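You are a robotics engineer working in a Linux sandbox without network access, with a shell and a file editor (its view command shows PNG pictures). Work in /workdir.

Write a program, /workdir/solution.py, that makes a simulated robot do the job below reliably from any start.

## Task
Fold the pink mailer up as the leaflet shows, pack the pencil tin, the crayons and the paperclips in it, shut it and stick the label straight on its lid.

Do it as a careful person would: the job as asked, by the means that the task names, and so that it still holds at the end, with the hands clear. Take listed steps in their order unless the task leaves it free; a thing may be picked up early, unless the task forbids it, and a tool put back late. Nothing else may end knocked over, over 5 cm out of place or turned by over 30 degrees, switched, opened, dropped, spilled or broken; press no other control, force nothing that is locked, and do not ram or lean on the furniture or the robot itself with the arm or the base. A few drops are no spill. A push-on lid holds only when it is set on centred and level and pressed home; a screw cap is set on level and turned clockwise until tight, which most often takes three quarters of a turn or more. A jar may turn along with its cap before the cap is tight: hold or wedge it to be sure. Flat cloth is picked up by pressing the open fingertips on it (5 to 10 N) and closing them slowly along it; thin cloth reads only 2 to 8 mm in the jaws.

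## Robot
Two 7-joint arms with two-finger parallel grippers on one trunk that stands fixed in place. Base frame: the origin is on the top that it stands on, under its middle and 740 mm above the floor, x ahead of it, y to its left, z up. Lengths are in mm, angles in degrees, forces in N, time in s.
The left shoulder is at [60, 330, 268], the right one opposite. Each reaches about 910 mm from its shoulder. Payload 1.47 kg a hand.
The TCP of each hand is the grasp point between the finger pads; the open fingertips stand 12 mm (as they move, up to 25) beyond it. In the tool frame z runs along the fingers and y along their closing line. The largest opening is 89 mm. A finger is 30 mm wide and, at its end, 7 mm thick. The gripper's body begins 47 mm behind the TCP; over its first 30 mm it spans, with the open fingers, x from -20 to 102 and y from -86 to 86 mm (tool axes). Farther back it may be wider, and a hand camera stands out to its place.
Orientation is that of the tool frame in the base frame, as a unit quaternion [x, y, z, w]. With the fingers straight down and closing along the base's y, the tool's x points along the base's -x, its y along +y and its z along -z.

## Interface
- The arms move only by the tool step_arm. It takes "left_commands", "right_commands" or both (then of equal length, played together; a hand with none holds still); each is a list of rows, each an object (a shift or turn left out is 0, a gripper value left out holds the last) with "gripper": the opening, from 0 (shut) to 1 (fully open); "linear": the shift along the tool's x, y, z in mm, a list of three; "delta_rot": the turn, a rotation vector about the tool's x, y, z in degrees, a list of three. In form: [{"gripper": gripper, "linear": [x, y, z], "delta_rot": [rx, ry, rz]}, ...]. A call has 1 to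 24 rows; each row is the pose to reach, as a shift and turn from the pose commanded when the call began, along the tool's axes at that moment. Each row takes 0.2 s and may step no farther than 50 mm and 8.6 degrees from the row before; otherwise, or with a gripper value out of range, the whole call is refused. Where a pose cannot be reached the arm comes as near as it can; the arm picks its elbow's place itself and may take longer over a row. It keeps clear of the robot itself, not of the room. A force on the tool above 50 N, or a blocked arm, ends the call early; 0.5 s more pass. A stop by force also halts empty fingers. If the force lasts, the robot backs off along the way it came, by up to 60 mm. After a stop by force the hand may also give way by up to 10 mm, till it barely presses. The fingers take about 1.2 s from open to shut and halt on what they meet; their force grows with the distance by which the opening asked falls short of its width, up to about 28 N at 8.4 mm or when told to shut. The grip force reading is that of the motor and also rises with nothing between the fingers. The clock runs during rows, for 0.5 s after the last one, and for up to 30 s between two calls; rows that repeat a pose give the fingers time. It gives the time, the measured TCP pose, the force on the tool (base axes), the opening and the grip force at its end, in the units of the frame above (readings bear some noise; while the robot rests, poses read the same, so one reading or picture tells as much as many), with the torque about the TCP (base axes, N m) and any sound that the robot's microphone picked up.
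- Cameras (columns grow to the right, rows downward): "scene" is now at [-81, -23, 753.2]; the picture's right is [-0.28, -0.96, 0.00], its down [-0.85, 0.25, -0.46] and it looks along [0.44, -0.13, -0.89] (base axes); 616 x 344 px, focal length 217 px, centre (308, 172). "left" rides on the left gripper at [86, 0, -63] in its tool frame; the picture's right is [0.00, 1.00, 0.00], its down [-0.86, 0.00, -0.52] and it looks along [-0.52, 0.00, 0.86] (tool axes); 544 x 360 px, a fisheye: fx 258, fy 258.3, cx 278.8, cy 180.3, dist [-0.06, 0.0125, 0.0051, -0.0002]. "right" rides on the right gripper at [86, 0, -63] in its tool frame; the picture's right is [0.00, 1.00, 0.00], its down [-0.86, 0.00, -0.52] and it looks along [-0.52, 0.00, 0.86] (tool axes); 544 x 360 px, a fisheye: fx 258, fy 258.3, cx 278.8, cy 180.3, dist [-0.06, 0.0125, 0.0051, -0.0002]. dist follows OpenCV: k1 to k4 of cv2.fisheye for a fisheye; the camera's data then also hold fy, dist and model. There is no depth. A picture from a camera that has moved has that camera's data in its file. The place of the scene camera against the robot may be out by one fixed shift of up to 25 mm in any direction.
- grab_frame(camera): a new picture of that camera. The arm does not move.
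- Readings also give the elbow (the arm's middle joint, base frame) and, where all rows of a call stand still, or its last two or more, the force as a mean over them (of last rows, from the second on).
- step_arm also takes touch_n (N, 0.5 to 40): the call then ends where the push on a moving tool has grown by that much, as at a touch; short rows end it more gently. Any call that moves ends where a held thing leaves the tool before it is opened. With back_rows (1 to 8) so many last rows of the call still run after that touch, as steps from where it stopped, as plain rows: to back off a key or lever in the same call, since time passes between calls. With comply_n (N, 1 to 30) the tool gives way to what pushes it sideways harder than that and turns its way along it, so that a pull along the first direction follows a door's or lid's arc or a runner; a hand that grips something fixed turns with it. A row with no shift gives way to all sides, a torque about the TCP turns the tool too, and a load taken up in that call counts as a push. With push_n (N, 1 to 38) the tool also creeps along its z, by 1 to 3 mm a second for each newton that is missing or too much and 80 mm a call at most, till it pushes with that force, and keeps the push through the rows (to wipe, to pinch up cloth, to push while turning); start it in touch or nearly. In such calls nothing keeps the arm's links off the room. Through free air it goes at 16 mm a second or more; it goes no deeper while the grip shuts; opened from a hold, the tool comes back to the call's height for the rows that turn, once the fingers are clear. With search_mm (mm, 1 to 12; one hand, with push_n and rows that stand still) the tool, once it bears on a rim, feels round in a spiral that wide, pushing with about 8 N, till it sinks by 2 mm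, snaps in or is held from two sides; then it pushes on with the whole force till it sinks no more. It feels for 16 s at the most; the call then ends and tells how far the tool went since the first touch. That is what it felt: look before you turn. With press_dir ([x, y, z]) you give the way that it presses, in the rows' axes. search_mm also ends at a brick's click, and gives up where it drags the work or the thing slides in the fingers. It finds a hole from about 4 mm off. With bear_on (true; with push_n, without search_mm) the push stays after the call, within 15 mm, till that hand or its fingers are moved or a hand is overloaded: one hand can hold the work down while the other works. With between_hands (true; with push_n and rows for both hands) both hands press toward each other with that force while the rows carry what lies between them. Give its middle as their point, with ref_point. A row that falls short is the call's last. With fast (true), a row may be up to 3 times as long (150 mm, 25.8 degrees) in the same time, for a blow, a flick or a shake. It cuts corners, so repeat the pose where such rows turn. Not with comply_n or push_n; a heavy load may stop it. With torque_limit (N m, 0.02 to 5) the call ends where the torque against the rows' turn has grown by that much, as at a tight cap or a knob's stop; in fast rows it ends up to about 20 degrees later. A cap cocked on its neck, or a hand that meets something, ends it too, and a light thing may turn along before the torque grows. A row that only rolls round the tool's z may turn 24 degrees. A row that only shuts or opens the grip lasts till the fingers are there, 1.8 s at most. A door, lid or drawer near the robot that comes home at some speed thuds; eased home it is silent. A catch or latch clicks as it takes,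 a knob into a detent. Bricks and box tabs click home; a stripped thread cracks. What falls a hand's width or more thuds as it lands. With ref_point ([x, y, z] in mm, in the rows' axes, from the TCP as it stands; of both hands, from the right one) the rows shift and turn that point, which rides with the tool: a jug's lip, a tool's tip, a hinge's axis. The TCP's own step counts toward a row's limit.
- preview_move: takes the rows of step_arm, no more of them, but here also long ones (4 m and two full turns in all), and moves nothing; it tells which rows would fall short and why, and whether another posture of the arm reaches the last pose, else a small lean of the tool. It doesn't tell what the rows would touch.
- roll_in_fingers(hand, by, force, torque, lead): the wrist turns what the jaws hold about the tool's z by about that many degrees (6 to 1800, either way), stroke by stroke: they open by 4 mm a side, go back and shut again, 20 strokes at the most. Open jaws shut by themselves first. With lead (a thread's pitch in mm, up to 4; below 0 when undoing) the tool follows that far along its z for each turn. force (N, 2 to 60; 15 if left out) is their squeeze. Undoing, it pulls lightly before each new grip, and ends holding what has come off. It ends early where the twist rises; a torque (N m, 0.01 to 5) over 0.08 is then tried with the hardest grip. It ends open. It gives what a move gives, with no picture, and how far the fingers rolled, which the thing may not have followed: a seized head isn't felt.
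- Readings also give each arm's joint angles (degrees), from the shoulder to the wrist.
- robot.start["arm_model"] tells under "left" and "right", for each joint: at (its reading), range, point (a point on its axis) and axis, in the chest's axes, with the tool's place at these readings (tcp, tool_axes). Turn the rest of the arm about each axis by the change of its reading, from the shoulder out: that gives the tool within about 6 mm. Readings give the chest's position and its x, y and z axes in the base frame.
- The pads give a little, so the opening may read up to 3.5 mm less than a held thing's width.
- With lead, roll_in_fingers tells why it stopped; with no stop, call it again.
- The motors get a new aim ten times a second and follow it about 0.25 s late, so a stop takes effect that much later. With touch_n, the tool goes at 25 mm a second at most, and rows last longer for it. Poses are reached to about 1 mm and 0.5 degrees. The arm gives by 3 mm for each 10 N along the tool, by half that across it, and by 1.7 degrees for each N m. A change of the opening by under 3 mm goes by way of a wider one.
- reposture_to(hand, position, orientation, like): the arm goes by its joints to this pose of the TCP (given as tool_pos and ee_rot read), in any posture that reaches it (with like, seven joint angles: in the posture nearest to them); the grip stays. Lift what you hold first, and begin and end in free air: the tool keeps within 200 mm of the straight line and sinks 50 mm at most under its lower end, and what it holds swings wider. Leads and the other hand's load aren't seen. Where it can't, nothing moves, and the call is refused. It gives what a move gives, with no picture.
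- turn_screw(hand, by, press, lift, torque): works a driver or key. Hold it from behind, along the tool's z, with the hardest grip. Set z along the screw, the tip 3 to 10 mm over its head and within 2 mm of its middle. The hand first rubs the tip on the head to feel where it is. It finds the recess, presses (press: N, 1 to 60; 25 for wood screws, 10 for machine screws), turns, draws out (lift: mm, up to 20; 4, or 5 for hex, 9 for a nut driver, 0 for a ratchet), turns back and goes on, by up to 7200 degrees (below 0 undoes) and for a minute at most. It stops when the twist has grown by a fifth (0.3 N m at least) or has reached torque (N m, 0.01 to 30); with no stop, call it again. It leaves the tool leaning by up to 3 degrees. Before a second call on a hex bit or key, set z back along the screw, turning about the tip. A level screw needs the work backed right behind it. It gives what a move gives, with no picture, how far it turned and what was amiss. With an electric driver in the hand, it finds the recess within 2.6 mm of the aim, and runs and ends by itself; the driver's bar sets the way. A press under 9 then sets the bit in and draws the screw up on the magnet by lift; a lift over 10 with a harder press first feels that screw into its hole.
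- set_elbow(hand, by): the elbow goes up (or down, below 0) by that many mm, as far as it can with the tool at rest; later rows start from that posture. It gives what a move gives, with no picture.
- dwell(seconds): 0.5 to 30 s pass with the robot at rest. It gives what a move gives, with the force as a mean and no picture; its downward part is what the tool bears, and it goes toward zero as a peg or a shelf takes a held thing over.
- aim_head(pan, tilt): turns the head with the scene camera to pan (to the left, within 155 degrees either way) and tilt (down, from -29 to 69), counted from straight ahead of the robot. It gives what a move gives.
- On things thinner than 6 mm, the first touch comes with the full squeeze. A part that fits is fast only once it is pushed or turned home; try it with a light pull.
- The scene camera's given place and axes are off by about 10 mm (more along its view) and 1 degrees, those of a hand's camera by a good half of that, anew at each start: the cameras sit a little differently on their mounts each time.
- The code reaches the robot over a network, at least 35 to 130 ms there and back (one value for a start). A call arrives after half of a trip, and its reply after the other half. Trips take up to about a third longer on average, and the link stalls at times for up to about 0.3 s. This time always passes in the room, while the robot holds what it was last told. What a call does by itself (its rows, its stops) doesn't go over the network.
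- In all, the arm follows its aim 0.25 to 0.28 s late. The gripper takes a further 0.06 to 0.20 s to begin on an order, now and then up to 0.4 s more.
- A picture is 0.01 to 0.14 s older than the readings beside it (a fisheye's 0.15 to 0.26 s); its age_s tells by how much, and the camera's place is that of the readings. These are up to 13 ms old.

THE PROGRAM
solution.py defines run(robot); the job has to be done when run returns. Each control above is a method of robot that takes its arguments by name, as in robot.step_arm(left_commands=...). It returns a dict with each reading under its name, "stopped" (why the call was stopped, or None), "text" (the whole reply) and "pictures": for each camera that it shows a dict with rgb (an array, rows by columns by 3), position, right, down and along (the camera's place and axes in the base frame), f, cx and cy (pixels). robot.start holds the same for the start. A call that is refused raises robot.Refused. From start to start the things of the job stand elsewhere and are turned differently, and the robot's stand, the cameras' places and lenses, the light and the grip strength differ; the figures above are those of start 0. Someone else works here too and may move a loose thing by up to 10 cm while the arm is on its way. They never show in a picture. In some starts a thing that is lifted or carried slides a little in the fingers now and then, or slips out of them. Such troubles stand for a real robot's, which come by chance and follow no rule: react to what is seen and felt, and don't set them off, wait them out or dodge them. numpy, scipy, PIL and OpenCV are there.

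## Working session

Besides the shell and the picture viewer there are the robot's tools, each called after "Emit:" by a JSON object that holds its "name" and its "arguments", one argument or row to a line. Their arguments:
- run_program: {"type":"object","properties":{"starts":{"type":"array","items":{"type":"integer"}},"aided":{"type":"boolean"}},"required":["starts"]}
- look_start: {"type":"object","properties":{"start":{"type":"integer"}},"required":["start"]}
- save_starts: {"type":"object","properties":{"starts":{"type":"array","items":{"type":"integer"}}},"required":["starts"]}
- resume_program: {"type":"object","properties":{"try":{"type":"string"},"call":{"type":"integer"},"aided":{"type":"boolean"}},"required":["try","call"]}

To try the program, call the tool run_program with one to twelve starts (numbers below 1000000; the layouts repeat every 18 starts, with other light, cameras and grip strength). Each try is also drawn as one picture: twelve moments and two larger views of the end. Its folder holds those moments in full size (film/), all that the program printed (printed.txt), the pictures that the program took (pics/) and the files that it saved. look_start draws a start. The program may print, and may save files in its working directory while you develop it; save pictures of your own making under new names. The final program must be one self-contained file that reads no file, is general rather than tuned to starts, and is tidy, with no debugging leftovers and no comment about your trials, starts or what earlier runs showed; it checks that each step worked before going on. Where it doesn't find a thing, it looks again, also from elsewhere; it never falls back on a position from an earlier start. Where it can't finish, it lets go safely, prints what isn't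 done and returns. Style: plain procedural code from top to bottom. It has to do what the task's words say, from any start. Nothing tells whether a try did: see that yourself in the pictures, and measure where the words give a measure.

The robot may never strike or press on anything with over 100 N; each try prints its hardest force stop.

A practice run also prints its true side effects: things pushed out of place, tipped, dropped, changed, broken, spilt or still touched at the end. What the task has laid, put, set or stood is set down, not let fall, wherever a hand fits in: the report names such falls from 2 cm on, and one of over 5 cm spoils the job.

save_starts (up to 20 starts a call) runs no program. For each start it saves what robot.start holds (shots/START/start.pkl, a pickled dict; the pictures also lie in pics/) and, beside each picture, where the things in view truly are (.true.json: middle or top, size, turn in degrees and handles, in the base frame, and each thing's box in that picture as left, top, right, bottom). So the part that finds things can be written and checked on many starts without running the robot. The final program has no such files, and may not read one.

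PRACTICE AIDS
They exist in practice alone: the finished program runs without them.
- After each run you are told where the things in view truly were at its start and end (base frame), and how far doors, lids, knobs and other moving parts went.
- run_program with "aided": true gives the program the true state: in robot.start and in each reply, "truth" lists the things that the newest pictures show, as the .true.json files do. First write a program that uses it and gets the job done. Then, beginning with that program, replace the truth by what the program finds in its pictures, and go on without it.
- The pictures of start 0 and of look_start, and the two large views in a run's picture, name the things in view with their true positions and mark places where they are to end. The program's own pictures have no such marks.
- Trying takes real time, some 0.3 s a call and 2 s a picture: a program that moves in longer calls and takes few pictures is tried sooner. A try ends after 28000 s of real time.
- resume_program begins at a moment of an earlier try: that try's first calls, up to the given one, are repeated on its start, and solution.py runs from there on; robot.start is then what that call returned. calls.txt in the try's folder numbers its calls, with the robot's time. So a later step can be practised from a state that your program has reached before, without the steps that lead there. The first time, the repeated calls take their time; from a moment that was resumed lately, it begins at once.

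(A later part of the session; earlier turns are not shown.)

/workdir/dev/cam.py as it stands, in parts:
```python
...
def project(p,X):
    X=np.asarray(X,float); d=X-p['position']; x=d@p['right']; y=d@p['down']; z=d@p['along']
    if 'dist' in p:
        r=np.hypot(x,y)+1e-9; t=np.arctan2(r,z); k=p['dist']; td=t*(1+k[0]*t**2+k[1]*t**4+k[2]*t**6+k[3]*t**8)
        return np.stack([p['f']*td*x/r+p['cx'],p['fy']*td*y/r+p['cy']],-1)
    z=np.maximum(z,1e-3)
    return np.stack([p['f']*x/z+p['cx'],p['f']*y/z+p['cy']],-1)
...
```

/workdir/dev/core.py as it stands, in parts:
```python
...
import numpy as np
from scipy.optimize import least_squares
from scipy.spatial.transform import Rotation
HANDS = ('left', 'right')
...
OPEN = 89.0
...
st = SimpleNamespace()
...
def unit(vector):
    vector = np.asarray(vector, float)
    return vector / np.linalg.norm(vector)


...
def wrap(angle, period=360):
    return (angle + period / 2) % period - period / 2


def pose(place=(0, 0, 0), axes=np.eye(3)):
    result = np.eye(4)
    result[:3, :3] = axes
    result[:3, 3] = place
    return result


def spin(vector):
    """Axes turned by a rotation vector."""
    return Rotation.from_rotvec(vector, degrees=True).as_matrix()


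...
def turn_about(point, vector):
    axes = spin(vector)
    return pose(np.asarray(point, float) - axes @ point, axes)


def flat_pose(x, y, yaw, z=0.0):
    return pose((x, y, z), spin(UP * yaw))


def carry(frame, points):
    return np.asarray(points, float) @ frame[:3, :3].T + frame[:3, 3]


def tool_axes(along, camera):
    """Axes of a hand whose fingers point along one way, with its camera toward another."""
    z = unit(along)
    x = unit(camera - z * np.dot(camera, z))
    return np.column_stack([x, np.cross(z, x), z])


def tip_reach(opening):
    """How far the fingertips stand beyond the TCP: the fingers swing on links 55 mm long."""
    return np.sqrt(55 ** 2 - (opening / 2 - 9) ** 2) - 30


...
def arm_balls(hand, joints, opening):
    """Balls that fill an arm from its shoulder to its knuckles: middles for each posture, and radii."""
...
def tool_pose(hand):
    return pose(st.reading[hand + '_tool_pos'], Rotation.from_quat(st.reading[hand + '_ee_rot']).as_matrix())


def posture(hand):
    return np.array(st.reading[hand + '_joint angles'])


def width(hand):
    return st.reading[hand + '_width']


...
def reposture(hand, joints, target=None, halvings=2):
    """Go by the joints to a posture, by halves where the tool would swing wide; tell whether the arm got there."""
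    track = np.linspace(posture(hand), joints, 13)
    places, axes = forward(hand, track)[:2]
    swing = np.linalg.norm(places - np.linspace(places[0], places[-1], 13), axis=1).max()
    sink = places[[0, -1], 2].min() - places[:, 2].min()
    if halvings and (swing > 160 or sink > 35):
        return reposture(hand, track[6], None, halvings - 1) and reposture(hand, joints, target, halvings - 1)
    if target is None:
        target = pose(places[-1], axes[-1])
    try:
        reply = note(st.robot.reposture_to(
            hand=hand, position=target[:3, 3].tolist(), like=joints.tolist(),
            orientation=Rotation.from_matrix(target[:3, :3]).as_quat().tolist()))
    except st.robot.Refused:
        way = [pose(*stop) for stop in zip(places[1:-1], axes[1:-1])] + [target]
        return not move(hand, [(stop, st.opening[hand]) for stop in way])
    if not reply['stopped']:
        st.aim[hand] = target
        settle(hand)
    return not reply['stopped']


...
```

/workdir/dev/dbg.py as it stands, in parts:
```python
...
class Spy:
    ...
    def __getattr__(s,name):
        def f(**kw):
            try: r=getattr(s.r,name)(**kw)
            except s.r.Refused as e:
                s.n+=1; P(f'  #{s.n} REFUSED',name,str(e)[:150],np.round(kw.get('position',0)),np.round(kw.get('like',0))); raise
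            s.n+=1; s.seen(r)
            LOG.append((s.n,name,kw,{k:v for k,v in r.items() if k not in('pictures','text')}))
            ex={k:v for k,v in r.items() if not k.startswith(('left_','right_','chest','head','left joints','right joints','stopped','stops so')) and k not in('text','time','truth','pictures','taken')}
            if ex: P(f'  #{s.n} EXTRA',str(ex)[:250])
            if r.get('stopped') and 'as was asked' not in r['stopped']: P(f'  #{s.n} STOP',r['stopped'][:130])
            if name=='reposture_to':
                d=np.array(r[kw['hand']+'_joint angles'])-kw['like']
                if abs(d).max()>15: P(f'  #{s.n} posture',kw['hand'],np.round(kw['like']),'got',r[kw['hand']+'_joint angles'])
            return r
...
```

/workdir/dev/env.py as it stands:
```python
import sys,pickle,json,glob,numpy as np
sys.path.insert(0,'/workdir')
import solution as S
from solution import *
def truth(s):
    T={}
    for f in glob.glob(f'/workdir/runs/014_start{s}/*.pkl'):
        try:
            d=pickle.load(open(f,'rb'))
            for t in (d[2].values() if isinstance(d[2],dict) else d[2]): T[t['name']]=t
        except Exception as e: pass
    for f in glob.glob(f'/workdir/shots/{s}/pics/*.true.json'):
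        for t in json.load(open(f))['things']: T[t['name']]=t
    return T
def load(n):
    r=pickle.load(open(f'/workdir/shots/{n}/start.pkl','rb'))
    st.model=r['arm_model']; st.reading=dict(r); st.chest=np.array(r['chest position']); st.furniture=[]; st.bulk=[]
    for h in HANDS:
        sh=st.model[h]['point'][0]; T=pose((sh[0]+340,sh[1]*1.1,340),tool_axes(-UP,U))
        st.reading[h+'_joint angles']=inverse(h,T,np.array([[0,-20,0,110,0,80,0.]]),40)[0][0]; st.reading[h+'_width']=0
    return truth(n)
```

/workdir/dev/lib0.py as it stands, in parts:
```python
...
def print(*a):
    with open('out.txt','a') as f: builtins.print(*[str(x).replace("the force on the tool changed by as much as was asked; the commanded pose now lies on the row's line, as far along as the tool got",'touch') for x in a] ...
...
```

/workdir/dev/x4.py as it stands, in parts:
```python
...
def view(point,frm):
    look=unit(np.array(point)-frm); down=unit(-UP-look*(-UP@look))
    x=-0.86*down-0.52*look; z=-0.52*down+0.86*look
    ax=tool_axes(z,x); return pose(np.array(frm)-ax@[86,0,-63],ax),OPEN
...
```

View /workdir/pics/a.png

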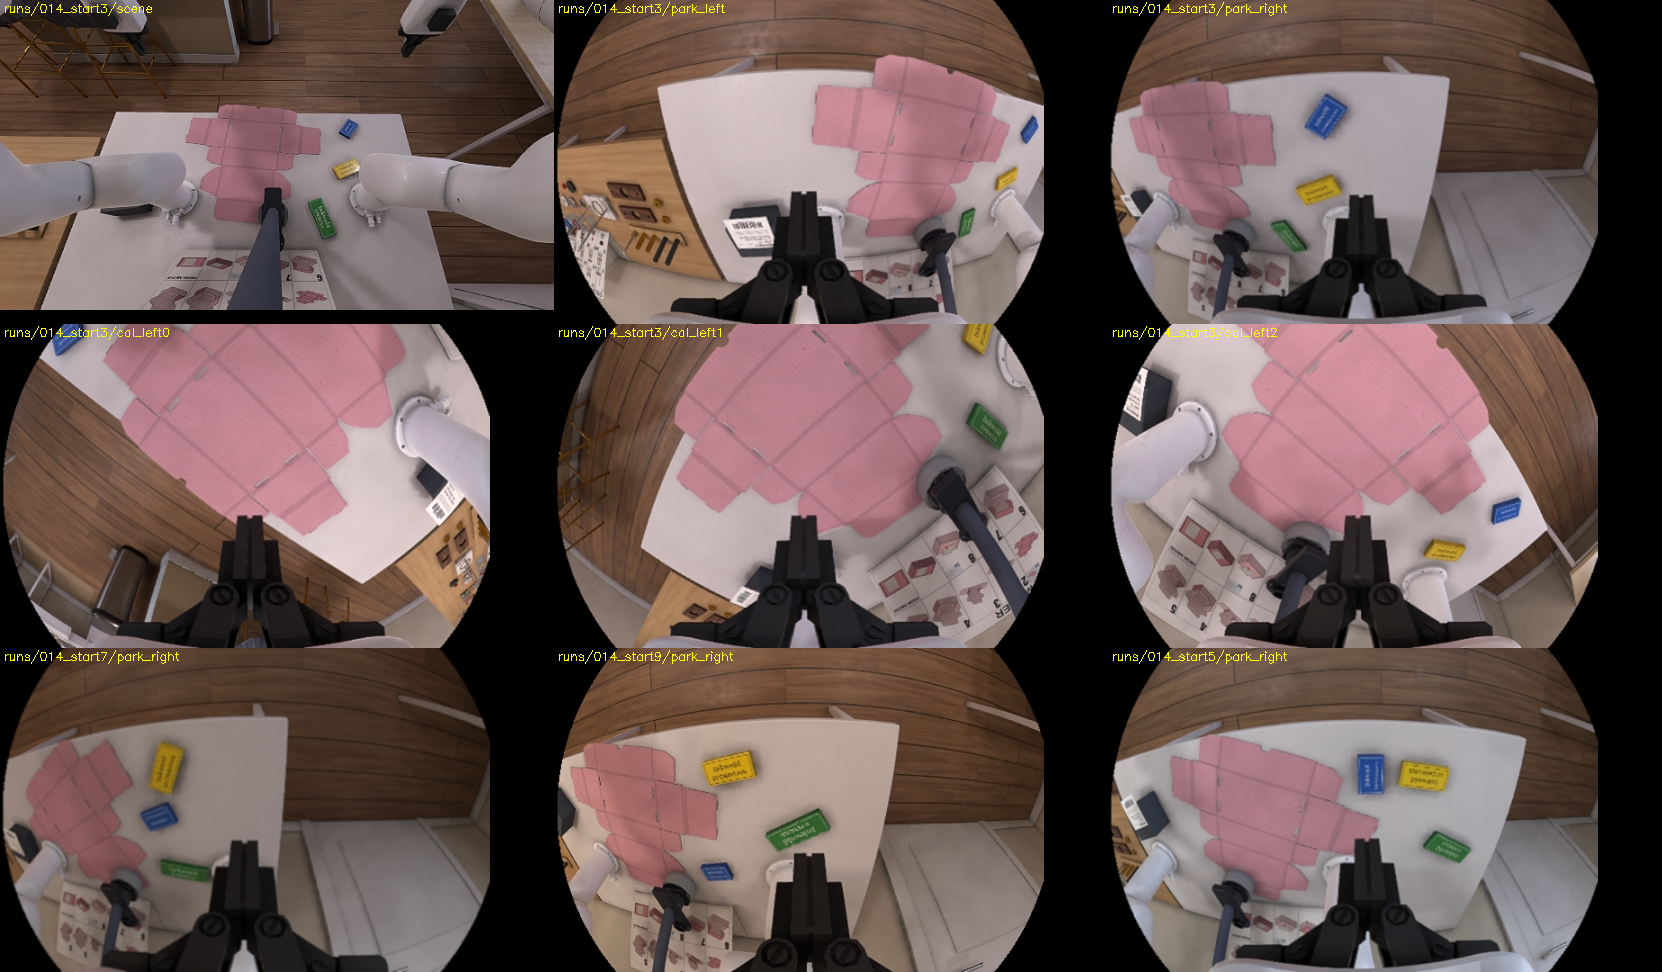

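```bash
cd /workdir && cat > /tmp/c.py <<'E'
import sys; sys.path.insert(0,'/workdir/dev')
from env import *
from cam import *
np.set_printoptions(precision=2,suppress=True,linewidth=200)
def samp(p,X):
    uv=project(p,X).round().astype(int); h,w=p['rgb'].shape[:2]; ok=(uv[:,0]>=0)&(uv[:,0]<w)&(uv[:,1]>=0)&(uv[:,1]<h)
    return np.median(p['rgb'][uv[ok,1],uv[ok,0]],0) if ok.sum() else np.zeros(3)
g=np.mgrid[-1:1:9j,-1:1:9j].reshape(2,-1).T
R={}
for n in range(12):
    T=truth(n)
    for f in ('scene','park_left','park_right','cal_right1'):
        try: p=pickle.load(open(f'runs/014_start{n}/{f}.pkl','rb'))[0]
        except: continue
        rgb=p['rgb'].astype(float); sat=(rgb.max(2)-rgb.min(2))/(rgb.max(2)+1); m=(sat<0.2)&(rgb.min(2)>70); W=np.median(rgb[m],0)
        R.setdefault('white',[]).append([W[1],np.log(W[0]/W[1]),np.log(W[2]/W[1])])
        def add(k,c):
            if c.min()>0: c=c/W; R.setdefault(k,[]).append([c[1],np.log(c[0]/c[1]),np.log(c[2]/c[1])])
        for k in ('pink mailer','pencil tin','crayons','paperclips','label'):
            if k not in T or (k!='pink mailer' and f!=('park_left' if k=='label' else 'park_right')): continue
            t=T[k]; X=carry(flat_pose(*t['centre'][:2],t['yaw']),np.c_[g*np.array(t['size'][:2])*0.4,np.full(len(g),t['foot_top_z'][1])]); add(k,samp(p,X))
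        add('wood',samp(p,np.c_[g*[50,300]+[560,0],np.zeros(len(g))]))
for k,v in R.items(): print(k,len(v)); print(np.percentile(v,[0,10,50,90,100],axis=0).T)
E
python /tmp/c.py
```

```text
white 48
[[108.   121.   141.5  161.2  239.  ]
 [ -0.01   0.03   0.07   0.11   0.13]
 [ -0.08  -0.06  -0.02   0.03   0.04]]
pink mailer 48
[[0.62 0.71 0.8  0.87 0.93]
 [0.1  0.29 0.31 0.33 0.36]
 [0.02 0.05 0.07 0.09 0.1 ]]
wood 48
[[ 0.37  0.46  0.52  0.58  0.64]
 [ 0.18  0.2   0.23  0.26  0.29]
 [-0.34 -0.28 -0.24 -0.2  -0.17]]
label 12
[[ 0.99  1.06  1.21  1.32  1.35]
 [-0.06 -0.03 -0.02 -0.    0.01]
 [-0.06 -0.02 -0.01  0.    0.03]]
pencil tin 12
[[ 0.57  0.63  0.67  0.72  0.74]
 [-0.67 -0.65 -0.49 -0.33 -0.3 ]
 [-0.63 -0.62 -0.5  -0.36 -0.3 ]]
crayons 12
[[ 0.89  0.96  1.01  1.06  1.06]
 [ 0.12  0.12  0.13  0.15  0.18]
 [-1.88 -1.65 -1.5  -1.33 -1.31]]
paperclips 12
[[ 0.46  0.47  0.52  0.56  0.6 ]
 [-0.69 -0.55 -0.45 -0.39 -0.33]
 [ 0.42  0.46  0.53  0.59  0.64]]
```

```bash
cd /workdir && cat > dev/see.py <<'E'

# ---------------------------------------------------------------- shapes

def slab(u0, u1, v0, v1, z=0.0):
    return np.array([(u0, v0, z), (u1, v0, z), (u1, v1, z), (u0, v1, z)], float)


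def cuboid(length, breadth, height, v=0.0):
    foot, top = (slab(-length / 2, length / 2, v - breadth / 2, v + breadth / 2, z) for z in (0, height))
    return [top] + [np.array([foot[i - 1], foot[i], top[i], top[i - 1]]) for i in range(4)]


def mailer_panels(folds):
    """Each panel's pose and its outline in the flat blank, for given angles of the creases."""
    def across(v, name):
        return turn_about((0, v, 1.5), np.sign(v) * folds.get(name, 0) * U)

    def along(u, name):
        return turn_about((side * u, 0, 1.5), -side * folds.get((name, side), 0) * V)

    front, back = across(-64, 'front'), across(64, 'back')
    lid = back @ across(139, 'lid')
    ear = np.array([(104.5, 68), (165, 68), (165, 123), (140, 138), (104.5, 138)])
    wing = [(97, 143), (120, 150), (140, 167), (155, 185), (162, 200), (162, 236), (97, 259)]
    panels = [(pose(), slab(-108, 108, -64, 64)), (front, slab(-104.5, 104.5, -139, -64)),
              (back, slab(-104.5, 104.5, 64, 139)), (lid, slab(-97, 97, 139, 264)),
              (lid @ across(264, 'tuck'), slab(-93, 93, 264, 332))]
    for side in (1, -1):
        outer = along(108, 'outer')
        ridge = outer @ along(183, 'ridge')
        panels += [(frame, np.array(outline)[:, :2] * (side, 1)) for frame, outline in (
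            (front @ along(104.5, 'ears'), ear * (1, -1)), (back @ along(104.5, 'ears'), ear),
            (lid @ along(97, 'wing'), wing), (outer, slab(108, 183, -66, 66)), (ridge, slab(183, 190, -64, 64)),
            (ridge @ along(190, 'inner'), slab(190, 265.5, -60, 60)))]
    return [(frame, np.insert(outline[:, :2], 2, 1.5, axis=1)) for frame, outline in panels]


def mailer_faces(folds):
    return [carry(frame, outline) for frame, outline in mailer_panels(folds)]


# ---------------------------------------------------------------- seeing

def take_picture(camera):
    """A new picture, as how much each pixel looks like each of the job's colours, with the camera's data."""
    shot = st.robot.grab_frame(camera=camera)['pictures'][camera]
    rgb = cv2.GaussianBlur(shot['rgb'].astype(np.float32), (0, 0), 0.6)
    plain = (np.ptp(rgb, axis=2) < 0.2 * rgb.max(2)) & (rgb.min(2) > 0.5 * np.percentile(rgb, 90))
    white = np.median(rgb[plain], axis=0) if plain.any() else np.full(3, 140, np.float32)
    rgb /= st.cast.setdefault(camera, white / white[1]) * white[1]
    red, blue = (np.log((rgb[..., i] + 0.05) / (rgb[..., 1] + 0.05)) for i in (0, 2))
    grey = 2 - np.hypot(red, blue) / 0.11
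    looks = {'pink': np.minimum(red / 0.28, (blue + 0.2) / 0.26),
             'green': np.minimum(-red, -blue) / 0.3,
             'yellow': np.minimum(-blue / 0.9, (-blue - 2 * red - 0.1) / 0.3),
             'blue': np.minimum(-red / 0.25, blue / 0.35),
             'dark': (0.85 - rgb.max(2)) / 0.45,
             'white': np.minimum((rgb.min(2) - 0.35) / 0.55, grey)}
    return SimpleNamespace(
        camera=camera, looks={colour: np.clip(look, 0, 1) for colour, look in looks.items()}, rgb=rgb,
        frame=pose(shot['position'], tool_axes(shot['along'], np.array(shot['right']))),
        focal=np.array([shot['f'], shot.get('fy', shot['f'])]), centre=np.array([shot['cx'], shot['cy']]),
        bend=shot.get('dist'))


def project(view, points, mount=None):
    """Pixels of points in the base frame; the mount corrects the camera's given pose."""
    mount = st.mounts[view.camera] if mount is None else mount
    local = carry(np.linalg.inv(view.frame @ pose(mount[:3], spin(mount[3:]))), points)
    if view.bend is None:
        return local[..., :2] / np.maximum(local[..., 2:], 1) * view.focal + view.centre
    radius = np.linalg.norm(local[..., :2], axis=-1, keepdims=True) + 1e-9
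    angle = np.arctan2(radius, local[..., 2:])
    angle = angle * np.polyval([*view.bend[::-1], 1], np.minimum(angle, 1.5) ** 2)
    return local[..., :2] / radius * angle * view.focal + view.centre


def sample(view, colour, pixels):
    """How much the picture looks like a colour at these pixels; not a number outside the picture."""
    values = map_coordinates(view.looks[colour], np.moveaxis(pixels, -1, 0)[::-1], order=1, cval=np.nan)
    if view.bend is not None:
        values[np.linalg.norm((pixels - view.centre) / view.focal, axis=-1) > 1.04] = np.nan
    return values


def outline_marks(view, faces):
    """Marks on the silhouette of some faces, as weights on all their corners, with outward normals in the picture."""
    corners = np.vstack(faces)
    basis, first, marks, ways, rims = np.eye(len(corners)), 0, [], [], []
    for face in faces:
        begin = len(marks)
        for a, b in zip(range(first, first + len(face)), first + np.roll(range(len(face)), -1)):
            count = int(np.linalg.norm(corners[b] - corners[a]) / 5) + 1
            marks += [basis[a] + (basis[b] - basis[a]) * i / count for i in range(count)]
            ways += [unit(corners[b] - corners[a]) * (i > 0) for i in range(count)]
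        rims.append(slice(begin, len(marks)))
        first += len(face)
    marks = np.array(marks)
    pixels = project(view, marks @ corners)
    normals = (project(view, marks @ corners + ways) - pixels)[:, ::-1] * (1, -1)
    normals /= np.linalg.norm(normals, axis=1, keepdims=True) + 1e-9
    cover = np.zeros(view.looks['pink'].shape, np.uint8)
    for rim in rims:
        cv2.fillPoly(cover, [np.int32(np.clip(pixels[rim], -3000, 3000) * 16)], 1, shift=4)
    sides = [sum(map_coordinates(cover, (pixels + sign * far * normals).T[::-1], order=0, mode='nearest').astype(int)
                 for far in (2, 4)) for sign in (-1, 1)]
    outward = (sides[0] - sides[1]) / 2
    keep = abs(outward) == 1
    return marks[keep], pixels[keep], normals[keep] * outward[keep, None]


def find_edges(view, colour, faces, reach):
    """Where the colour really ends, within some pixels of each mark on the silhouette."""
    marks, pixels, normals = outline_marks(view, faces)
    steps = np.arange(-reach - 3, reach + 3.1, 0.5)
    profiles = sample(view, colour, pixels[:, None] + steps[:, None] * normals[:, None])
    seen = ~np.isnan(profiles).any(1)
    windows = np.lib.stride_tricks.sliding_window_view(np.nan_to_num(profiles), 13, axis=1)
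    drops = windows[..., :6].mean(2) - windows[..., 7:].mean(2)
    best = np.argmax(drops - 0.2 * abs(steps[6:-6]) / reach, axis=1)
    window = windows[np.arange(len(best)), best]
    inside, outside = window[:, :3].max(1), window[:, -3:].min(1)
    found = seen & (inside - outside > 0.45)
    share = np.clip((window[found] - outside[found, None]) / (inside - outside)[found, None], 0, 1)
    offsets = steps[best[found] + 6] + (share.sum(1) - 6.5) / 2
    return SimpleNamespace(view=view, marks=marks[found], normals=normals[found], seen=seen.sum(),
                           pixels=pixels[found] + offsets[:, None] * normals[found])


def fit_outline(views, colour, model, guess, spread, reaches=(14, 8, 4, 3), calibrate=False):
    """Adjust a model's numbers till its faces fill the colour in the pictures, and the cameras' mounts if asked.

    Gives the numbers and the share of the silhouette in view that was found where the model has it.
    """
    count = len(guess)
    cameras = sorted({view.camera for view in views}) if calibrate else []
    numbers = np.concatenate([guess] + [st.mounts[camera] for camera in cameras])
    prior = np.concatenate([guess, np.zeros(6 * len(cameras))])
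    spread = np.concatenate([spread] + [np.repeat((15, 1) if camera == 'scene' else (5, 0.5), 3) for camera in cameras])

    def misses(numbers):
        mounts = dict(st.mounts, **dict(zip(cameras, numbers[count:].reshape(-1, 6))))
        corners = np.vstack(model(numbers[:count]))
        return np.concatenate([
            np.sum((project(edge.view, edge.marks @ corners, mounts[edge.view.camera]) - edge.pixels) * edge.normals, 1)
            for edge in edges])

    def costs(numbers):
        miss = misses(numbers) / softness
        return np.concatenate([np.sign(miss) * np.sqrt(np.log1p(miss ** 2)) * softness, 2 * (numbers - prior) / spread])

    for reach in reaches:
        edges = [find_edges(view, colour, model(numbers[:count]), reach) for view in views]
        softness = reach / 4
        numbers = least_squares(costs, numbers, x_scale=spread, max_nfev=12).x
        st.mounts.update(zip(cameras, numbers[count:].reshape(-1, 6)))
    return numbers[:count], np.sum(abs(misses(numbers)) < 1.5) / max(sum(edge.seen for edge in edges), 20)


def top_view(views, colour, height, cell):
    """A map of a colour on a level plane round the robot, and the places of its cells."""
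    places = np.stack(np.meshgrid(np.arange(-250, 750, cell), np.arange(-900, 900, cell), [height], indexing='ij'), -1)[:, :, 0]
    return np.array([sample(view, colour, project(view, places)) for view in views]), places


def search(views, parts, height, cell):
    """The pose on a level plane where a pattern of (colour, faces, weight) fits best, and how well, up to 1."""
    maps = {}
    for colour, _, _ in parts:
        layers, places = top_view(views, colour, height, cell)
        layers = np.sort(np.nan_to_num(layers), axis=0)
        maps[colour] = np.float32(0.7 * layers[-1] + 0.3 * layers[-2:][0])
    half = int(max(np.linalg.norm(np.vstack(faces)[:, :2], axis=1).max() for _, faces, _ in parts) / cell) + 2
    best = -np.inf, None
    for yaw in range(0, 360, 4):
        scores = 0
        for colour, faces, weight in parts:
            pattern = np.zeros((2 * half + 1, 2 * half + 1), np.float32)
            for face in faces:
                cv2.fillPoly(pattern, [np.int32((carry(flat_pose(0, 0, yaw), face)[:, 1::-1] / cell + half) * 16)], 1, shift=4)
            scores += cv2.filter2D(maps[colour], -1, pattern * weight / pattern.sum(), borderType=cv2.BORDER_CONSTANT)
        cell_at = np.unravel_index(np.argmax(scores), scores.shape)
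        if scores[cell_at] > best[0]:
            best = scores[cell_at], np.array([*places[cell_at][:2], yaw], float)
    return best[::-1]


def lying(faces):
    """The model of a rigid thing on the table, whose numbers are its x, y and yaw."""
    return lambda numbers: [carry(flat_pose(*numbers), face) for face in faces]
E
sed -i 's/^from scipy.optimize import least_squares/from scipy.ndimage import map_coordinates\nfrom scipy.optimize import least_squares/' dev/core.py
./b core see job dbg x5
cat > dev/venv.py <<'E'
import sys; sys.path.insert(0,'/workdir/dev')
from env import *
import time
np.set_printoptions(precision=1,suppress=True,linewidth=200)
class R:
    def grab_frame(s,camera): return {'pictures':{camera:s.p}}
def reset():
    st.robot=R(); st.cast={}; st.mounts={c:np.zeros(6) for c in('scene','left','right')}
def pic(f,cam=None):
    d=pickle.load(open(f,'rb')); p=st.robot.p=d[0]
    if cam is None:
        cam='scene' if 'dist' not in p else min(HANDS,key=lambda h:np.linalg.norm(np.array(d[1][h+'_tool_pos'])-p['position']))
    v=take_picture(cam); v.raw=p['rgb']; v.reading=d[1]; v.T=d[2]; return v
def draw(v,faces,colour=None,reach=3,sc=2):
    im=cv2.resize(np.clip(v.raw[:,:,::-1]*(200/np.percentile(v.raw,95)),0,255).astype(np.uint8),None,fx=sc,fy=sc,interpolation=cv2.INTER_CUBIC)
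    for p in outline_marks(v,faces)[1]: cv2.circle(im,tuple(np.int32((p+.5)*sc)),1,(0,0,255),-1)
    if colour:
        for p in find_edges(v,colour,faces,reach).pixels: cv2.circle(im,tuple(np.int32((p+.5)*sc)),1,(0,255,0),-1)
    return im
def show(ims,cols=2,sc=1):
    H=max(i.shape[0] for i in ims); W=max(i.shape[1] for i in ims); out=np.zeros((H*((len(ims)+cols-1)//cols),W*cols,3),np.uint8)
    for k,i in enumerate(ims):
        if i.ndim==2: i=np.dstack([np.uint8(np.nan_to_num(i)*255)]*3)
        out[k//cols*H:k//cols*H+i.shape[0],k%cols*W:k%cols*W+i.shape[1]]=i
    cv2.imwrite('/workdir/pics/a.png',cv2.resize(out,None,fx=sc,fy=sc,interpolation=cv2.INTER_AREA))
E
cat > /tmp/v1.py <<'E'
import sys; sys.path.insert(0,'/workdir/dev')
from venv import *
for n in range(12):
    reset(); T=truth(n); d=f'/workdir/runs/014_start{n}/'
    V_={f:pic(d+f+'.pkl') for f in ['scene','park_left','park_right']+[f'cal_{h}{i}' for h in HANDS for i in range(3)] if glob.glob(d+f+'.pkl')}
    t=T['pink mailer']; tr=np.array([*t['centre'][:2],t['yaw']]); vs=list(V_.values())
    t0=time.time(); F=mailer_faces({}); g,s=search(vs[:3],[('pink',F,1)],2,8); t1=time.time()
    a,q=fit_outline(vs[:3],'pink',lying(F),g,(50,50,10),calibrate=True); t2=time.time()
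    b,q2=fit_outline(vs,'pink',lying(F),a,(50,50,10),calibrate=True)
    e=lambda x:np.r_[(x-tr)[:2],wrap(x[2]-tr[2])]
    print(n,len(vs),e(g),round(s,2),e(a),round(q,2),e(b),round(q2,2),st.mounts['left'],st.mounts['scene'],np.round([t1-t0,t2-t1,time.time()-t2],1))
E
mv dev/venv.py dev/vis.py; sed -i 's/from venv/from vis/' /tmp/v1.py; python /tmp/v1.py
```

```text
19:50:48
0 9 [  4. -11.   1.] 0.97 [4.5 2.2 0.5] 0.9 [0.7 0.8 0.6] 0.87 [-1.9 -0.2  5.2  0.6  0.3 -0.5] [-8.5 14.5 27.2 -0.3 -0.8  0.8] [0.2 0.5 1.2]
1 9 [-6.  2.  0.] 0.93 [-2.2  1.7 -0.4] 0.85 [-0.1 -0.3 -0.2] 0.85 [ 3.3 -2.   2.7  0.4 -0.1 -0.2] [  4.2   4.3 -23.3   0.2  -0.   -1. ] [0.2 0.5 1.1]
2 9 [ 0. 13. -2.] 0.92 [ 2.8 -1.3  0.1] 0.86 [ 0.7 -0.4  0.4] 0.83 [-4.6  4.5 -2.6 -0.3  0.3 -0.1] [ 7.3 -1.   5.6  0.5  0.8 -0.4] [0.2 0.5 1.1]
3 9 [20.  2. -1.] 0.95 [-0.3  2.1 -0.3] 0.93 [-0.3 -0.5 -0.3] 0.91 [ 1.8  2.4 -1.  -0.3 -0.4  0.5] [ 9.9 20.9 11.3 -1.1  0.2 -0.5] [0.2 0.5 1. ]
4 9 [-3. -2. -1.] 0.86 [ 6.4 -5.2 -0.1] 0.73 [ 0.3 -0.3  0.2] 0.69 [-5.1  3.5  8.4 -0.1  0.   0.3] [ 7.4 -9.3 -3.8  0.1  0.1 -1.4] [0.2 0.5 1.2]
5 9 [8. 2. 2.] 0.91 [-0.6 -1.2  0.2] 0.84 [1.3 0.4 0.1] 0.85 [  1.6   1.5 -12.5   0.   -0.2  -0.1] [-10.1   9.7  -0.    0.1  -0.   -0.1] [0.2 0.4 1. ]
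6 9 [-1. -8. -1.] 0.92 [ 0.7  5.2 -0.1] 0.82 [0.3 1.9 0.3] 0.83 [ 4.6  5.9  1.   0.  -0.2 -0.7] [ -3.3 -10.3  14.    0.6  -0.2   0.2] [0.2 0.5 1.1]
7 9 [5. 2. 2.] 0.9 [3.2 2.7 0.3] 0.83 [0.2 1.6 0. ] 0.82 [ 2.6 -3.9  5.1 -0.2 -0.2 -0.1] [-8.4 16.5  4.4  0.2 -0.5  0.5] [0.2 0.4 1. ]
8 9 [ 6. 11. -2.] 0.94 [-3.1  0.1 -0.7] 0.79 [ 1.  -0.9 -0.3] 0.82 [-7.  -4.7 -1.8  0.2  0.5 -0.5] [19.9  4.9 22.8 -0.7 -0.1 -0.9] [0.2 0.4 1.1]
9 9 [ 4. 17. -2.] 0.94 [ 4.5 -1.2 -0.2] 0.9 [-0.2 -0.8 -0.3] 0.88 [-0.7 -1.   1.8  0.2 -0.2  0.1] [ 18.7  14.8 -10.2  -0.1   1.3  -0. ] [0.2 0.5 1.2]
10 9 [-12. -12.  -2.] 0.88 [0.9 2.2 0.1] 0.85 [0.6 0.4 0.1] 0.84 [ 2.4 -3.3 13.6  0.5  0.  -0.6] [-15.1  -2.2  11.4   0.6   0.2   0.5] [0.2 0.5 1. ]
11 9 [11. -5.  3.] 0.93 [ 6.  -3.1  0.2] 0.86 [ 1.  -0.6  0.2] 0.84 [-3.4  6.8  6.8 -0.  -0.  -0.2] [-15.4   4.6  -6.3  -0.3   0.2   1.1] [0.2 0.6 1.1]
```

```bash
cd /workdir && cat >> dev/vis.py <<'E'
def cal(n):
    reset(); T=truth(n); d=f'/workdir/runs/014_start{n}/'
    vs=[pic(d+f+'.pkl') for f in ['scene','park_left','park_right']+[f'cal_{h}{i}' for h in HANDS for i in range(3)]]
    F=mailer_faces({}); g,s=search(vs[:3],[('pink',F,1)],2,8)
    b,q2=fit_outline(vs,'pink',lying(F),g,(50,50,10),(16,10,6,4,3),calibrate=True)
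    return vs,b,T
E
cat > /tmp/v2.py <<'E'
import sys; sys.path.insert(0,'/workdir/dev')
from vis import *
pts=[]; F=mailer_faces({}); C=np.vstack(F)
TH={'pencil tin':('green',(125,50,16)),'crayons':('yellow',(95,48,17)),'paperclips':('blue',(75,48,16))}
for n in range(12):
    vs,b,T=cal(n); M=flat_pose(*b); s=f'{n}'
    for v in vs[3:]:
        e=find_edges(v,'pink',lying(F)(b),4); X=e.marks@C
        p0=project(v,carry(M,X)); J=np.stack([project(v,carry(M,X+d))-p0 for d in (U,V)],-1)
        pts.append(X[:,:2]+np.linalg.solve(J,(e.pixels-p0)[...,None])[...,0])
    for k,(c,size) in TH.items():
        G=cuboid(*size); g,q=search(vs[:3],[(c,G[:1],1)],size[2],5); a,q2=fit_outline(vs,c,lying(G),g,(30,30,20),(6,4,3))
        t=T[k]; s+=f" | {k[:3]} {q:.2f} {q2:.2f} {np.r_[a[:2]-t['centre'][:2],wrap(a[2]-t['yaw'],180)]}"
    print(s)
pts=np.vstack(pts); im=np.full((1020,1140,3),255,np.uint8); f=lambda p:np.int32((np.array(p)[...,:2]+(285,155))*2)
for p in f(pts): im[p[1],p[0]]=(im[p[1],p[0]]*0.6)
for face in F: cv2.polylines(im,[f(face)],True,(0,0,255),1)
cv2.imwrite('/workdir/pics/a.png',im)
E
python /tmp/v2.py
```

```text
0 | pen 0.92 0.62 [2.  1.3 0.4] | cra 0.92 0.90 [1.2 0.3 0.7] | pap 0.93 0.86 [0.  0.7 1. ]
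1 | pen 0.93 0.94 [-0.4 -0.7 -0.2] | cra 0.91 0.85 [-0.6 -0.6  0.8] | pap 0.93 0.92 [-0.6 -0.8 -0.5]
2 | pen 0.90 0.56 [0.4 0.6 0.7] | cra 0.93 0.83 [ 1.3 -0.3 -0.3] | pap 0.87 0.89 [ 1.3 -0.3 -2.8]
3 | pen 0.98 0.87 [-0.6 -0.3  0.2] | cra 0.96 0.86 [-0.4 -0.1  0.1] | pap 0.96 0.98 [ 0.5 -0.9 -0.2]
4 | pen 0.98 0.89 [-0.6 -0.7 -0.4] | cra 0.94 0.91 [-0.3 -0.6 -0.3] | pap 0.96 0.87 [-0.2 -0.  -1.1]
5 | pen 0.90 0.82 [0.7 0.7 0.9] | cra 0.90 0.85 [1.3 1.1 1. ] | pap 0.96 0.96 [1.4 0.1 0.3]
6 | pen 0.98 0.81 [-0.3  1.4 -0.4] | cra 0.96 0.91 [-0.7  1.9 -0.1] | pap 0.95 0.98 [0.  1.2 1.2]
7 | pen 0.97 0.79 [ 0.6  0.8 -0.6] | cra 0.93 0.83 [ 0.2  1.2 -1.5] | pap 0.96 0.89 [ 0.2  2.  -0.2]
8 | pen 0.83 0.35 [-0.2 -1.2 -0.2] | cra 0.89 0.76 [-0.2 -1.3  0.2] | pap 0.91 0.91 [ 0.7 -1.1 -0.5]
9 | pen 0.96 0.79 [ 1.  -1.4 -0.4] | cra 0.97 0.97 [-0.7 -0.6  0.6] | pap 0.97 0.90 [ 0.3 -1.  -0.8]
10 | pen 0.98 0.78 [ 0.4 -0.7  0.2] | cra 0.95 0.97 [ 1.5 -0.4  0.1] | pap 0.96 0.95 [ 1.4 -1.  -0.1]
11 | pen 0.96 0.78 [ 1.1 -0.1  0.3] | cra 0.94 0.77 [ 0.1 -1.3 -0.7] | pap 0.96 0.98 [ 1.  -1.  -0.1]
```

View /workdir/pics/a.png

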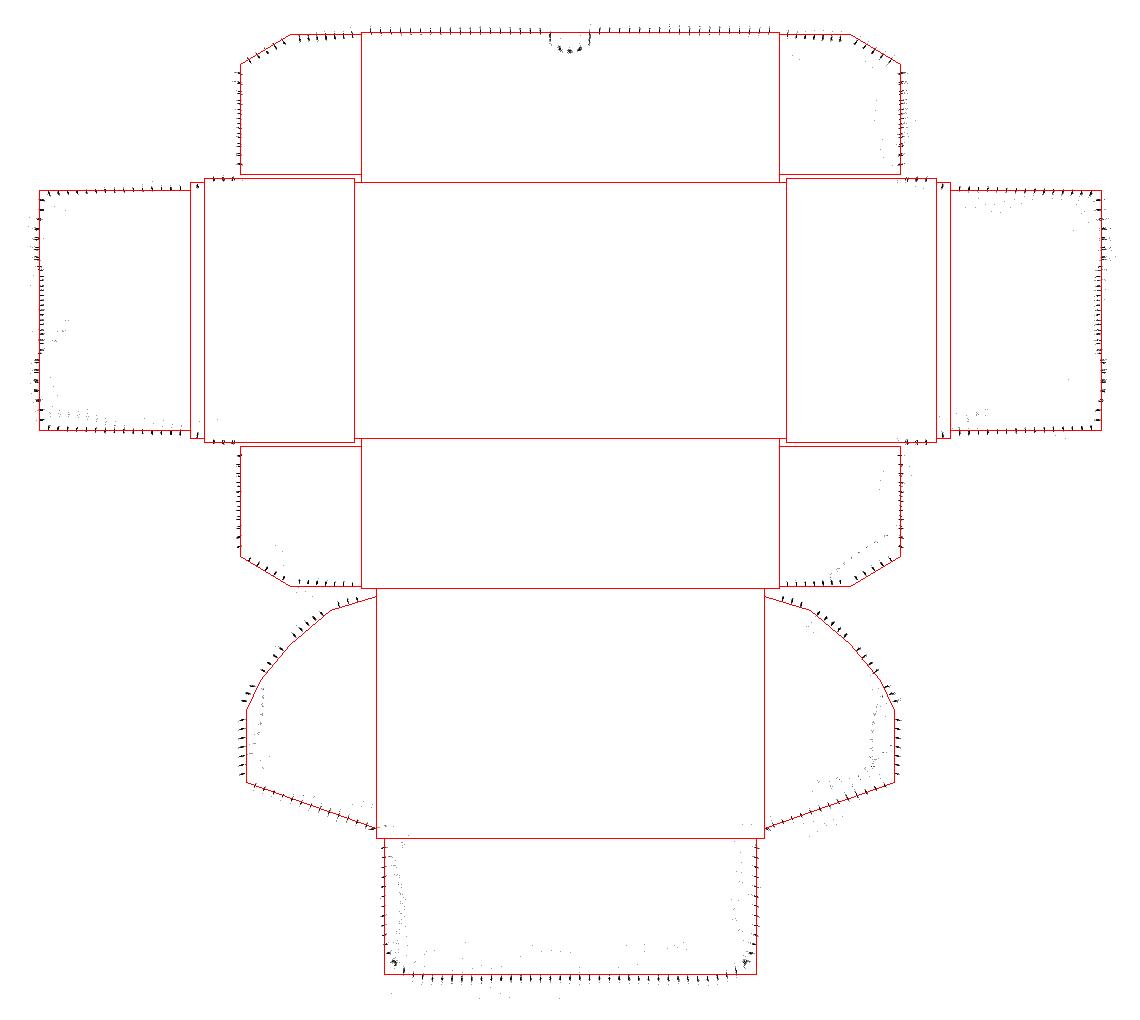

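```bash
cd /workdir && python - <<'E'
s=open('dev/see.py').read()
s=s.replace("wing = [(97, 143), (120, 150), (140, 167), (155, 185), (162, 200), (162, 236), (97, 259)]","wing = [(97, 142), (120, 148), (141, 166), (156, 184), (163.5, 202), (163.5, 236), (97, 259)]\n    tuck = np.array([(-93, 264), (93, 264), (93, 320), (82, 333.5), (-82, 333.5), (-93, 320)])")
s=s.replace("slab(-93, 93, 264, 332))]","tuck)]").replace("(165, 123), (140, 138), (104.5, 138)]","(165, 122), (140, 137), (104.5, 137)]")
s=s.replace('''def take_picture(camera):''','''def robot_balls():
    """Balls that fill the whole robot as it stands, as rows of middle and radius."""
    balls = [(-25, 0, z, 28) for z in range(60, 700, 25)] + [(-10, 0, 50, 62)]
    for hand in HANDS:
        middles, radii = arm_balls(hand, posture(hand)[None], width(hand))
        balls += list(np.column_stack([middles[0], radii]))
        balls += [(*st.model[hand]['point'][0][:2], z, 62) for z in range(30, 300, 60)]
        balls += [(*carry(tool_pose(hand), (x, side * (width(hand) / 2 + out), tip_reach(min(width(hand), OPEN)) - back)), radius)
                  for side in (1, -1) for x in (-7, 7) for out, back, radius in ((3, 6, 11), (6, 20, 13), (9, 34, 15), (15, 52, 20))]
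    return np.array(balls)


def take_picture(camera):''')
s=s.replace("bend=shot.get('dist'))","bend=shot.get('dist'), robot=robot_balls())")
s=s.replace('''def outline_marks(''','''def hidden(view, points):
    """Which points the robot's own parts hide from a camera."""
    eye = view.frame[:3, 3]
    far = np.linalg.norm(points - eye, axis=-1)
    result = np.zeros(far.shape, bool)
    for *middle, radius in view.robot:
        tangent = np.sum((middle - eye) ** 2) - radius ** 2
        if tangent > 300:
            depth = (points - eye) @ (middle - eye) / far
            result |= (depth > np.sqrt(tangent)) & (depth < far)
    return result


def outline_marks(''')
s=s.replace("keep = abs(outward) == 1","keep = (abs(outward) == 1) & ~hidden(view, marks @ corners)")
a=s.index('def top_view'); b=s.index('    half = int(max')
s=s[:a]+'''def top_view(views, colour, height, cell):
    """A map of a colour on a level plane round the robot, how many pictures show each cell, and the cells' places."""
    places = np.insert(np.moveaxis(np.mgrid[-250:750:cell, -900:900:cell], 0, -1) * 1.0, 2, height, axis=-1)
    layers = np.array([np.where(hidden(view, places), np.nan, sample(view, colour, project(view, places))) for view in views])
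    shown = np.sum(~np.isnan(layers), axis=0)
    return np.float32(np.nansum(layers, axis=0) / np.maximum(shown, 1)), shown, places


def search(views, parts, height, cell):
    """The pose on a level plane where a pattern of (colour, faces, weight) fits best, and how well, up to 1."""
    maps = {}
    for colour in {part[0] for part in parts}:
        look, shown, places = top_view(views, colour, height, cell)
        maps[colour] = np.where(shown, look, np.float32(0.35))
'''+s[b:]
open('dev/see.py','w').write(s)
s=open('dev/vis.py').read()
s=s.replace("    v=take_picture(cam);","    st.reading=d[1]; v=take_picture(cam);").replace("    st.robot=R();","    load(0); st.robot=R();")
open('dev/vis.py','w').write(s)
E
./b core see job dbg x5
cat > /tmp/v3.py <<'E'
import sys; sys.path.insert(0,'/workdir/dev')
from vis import *
TH={'pencil tin':('green',(125,50,16)),'crayons':('yellow',(95,48,17)),'paperclips':('blue',(75,48,16))}
FE=cuboid(120,118,75,33); LB=[slab(-50,50,-50,50,75)]; ims=[]
for n in range(12):
    vs,b,T=cal(n); t=T['pink mailer']; s=f"{n} {np.r_[b[:2]-t['centre'][:2],wrap(b[2]-t['yaw'])]}"
    for k,(c,size) in TH.items():
        G=cuboid(*size); g,q=search(vs[:3],[(c,G[:1],1)],size[2],5); a,q2=fit_outline(vs,c,lying(G),g,(30,30,20),(6,4,3))
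        t=T[k]; s+=f" | {k[:3]} {q:.2f} {q2:.2f} {np.linalg.norm(a[:2]-t['centre'][:2]):.1f}"
    t0=time.time(); g,q=search(vs[:3],[('white',[slab(-48,48,-48,48)],.4),('dark',[slab(-59,59,52,91),slab(-59,-52,-25,52),slab(52,59,-25,52)],.6)],75,5); t1=time.time()
    a,q2=fit_outline(vs,'dark',lying(FE),g,(30,30,20),(6,4,3)); c,q3=fit_outline(vs,'white',lying(LB),a,(30,30,20),(3,3))
    t=T['label']; e=lambda a:np.r_[a[:2]-t['centre'][:2],wrap(a[2]-t['yaw'])]
    print(s,f'{q:.2f} {q2:.2f} {q3:.2f}',e(g),e(a),e(c),round(t1-t0,1))
    if n in (0,4,8):
        look,shown,_=top_view(vs[:3],'white',0,5); ims+=[draw(vs[1],lying(FE)(a),'dark',sc=1),vs[1].looks['dark'],cv2.resize(np.where(shown,look,.5)[::-1,::-1],None,fx=1.5,fy=1.5)]
show(ims,3)
E
python /tmp/v3.py
```

```text
19:52:29
0 [0.7 0.9 0.6] | pen 0.92 0.94 1.4 | cra 0.90 0.91 1.2 | pap 0.75 0.93 0.7 0.79 0.08 0.11 [  59. -896.  122.] [  60.6 -899.8  125.5] [  56.2 -896.7  117.9] 0.7
1 [-0.2 -0.3 -0.2] | pen 0.88 0.95 0.9 | cra 0.72 0.90 1.0 | pap 0.90 0.91 1.1 0.88 0.41 0.63 [-4. -5.  0.] [-0.6 -1.3  1.9] [-1.7 -1.6  0.3] 0.7
2 [ 0.7 -0.5  0.4] | pen 0.86 0.94 0.8 | cra 0.80 0.87 1.3 | pap 0.91 0.98 1.4 0.84 0.44 0.71 [ 0. -5. -4.] [ 0.6 -2.2 -1.8] [ 0.  -1.5 -0.3] 0.7
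3 [-0.3 -0.5 -0.3] | pen 0.91 0.96 1.3 | cra 0.77 0.89 1.2 | pap 0.91 0.95 1.3 0.77 0.09 0.00 [ -167. -1162.   -47.] [ -177.2 -1154.6   -54. ] [ -177.2 -1154.6   -54. ] 0.7
4 [ 0.1 -0.3  0.3] | pen 0.93 0.95 0.9 | cra 0.90 0.91 0.6 | pap 0.83 0.87 0.6 0.79 0.51 0.23 [ -6. -18.  96.] [-26.6  46.7  89.8] [-24.5  44.6 111.4] 1.0
5 [1.2 0.4 0.1] | pen 0.93 0.95 0.7 | cra 0.85 0.87 1.8 | pap 0.89 0.96 1.4 0.81 0.46 0.53 [-2.  0.  9.] [ 0.9  0.9 -0.6] [-0.7  0.   0.6] 0.9
6 [0.2 2.  0.3] | pen 0.89 0.99 1.3 | cra 0.91 0.97 2.2 | pap 0.89 0.96 1.2 0.87 0.36 0.09 [-1. -3. 87.] [-41.3  11.1  87.8] [-47.2  20.6  77.2] 0.8
7 [0.2 1.6 0. ] | pen 0.87 0.95 0.4 | cra 0.87 0.80 1.6 | pap 0.89 0.92 1.6 0.83 0.16 0.24 [ -5. -10.  91.] [-26.3  -1.5  89.6] [-24.8   4.4  90.9] 0.8
8 [ 1.  -1.  -0.3] | pen 0.86 0.93 2.0 | cra 0.83 0.93 1.3 | pap 0.89 0.95 1.3 0.81 0.40 0.79 [ 1. -2.  2.] [-5.3 -4.1 -2.7] [ 0.4 -2.  -0.4] 0.7
9 [-0.3 -0.8 -0.3] | pen 0.67 0.79 1.9 | cra 0.92 0.97 1.0 | pap 0.88 0.98 1.1 0.85 0.44 0.70 [ 3. -3.  4.] [ 1.2 -0.8  0.3] [-1.  -2.8 -0. ] 0.7
10 [0.5 0.4 0.1] | pen 0.89 0.94 0.6 | cra 0.90 0.96 1.5 | pap 0.88 0.92 1.6 0.79 0.39 0.52 [3. 1. 6.] [ 2.8 -4.1 -0.5] [-2.2 -0.9  0.3] 1.0
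11 [ 0.9 -0.6  0.2] | pen 0.88 0.95 0.9 | cra 0.68 0.89 1.3 | pap 0.89 0.98 1.3 0.80 0.46 0.07 [ 2. -7. 98.] [-10.6  43.6  85. ] [-24.5  31.2  81.4] 0.9
```

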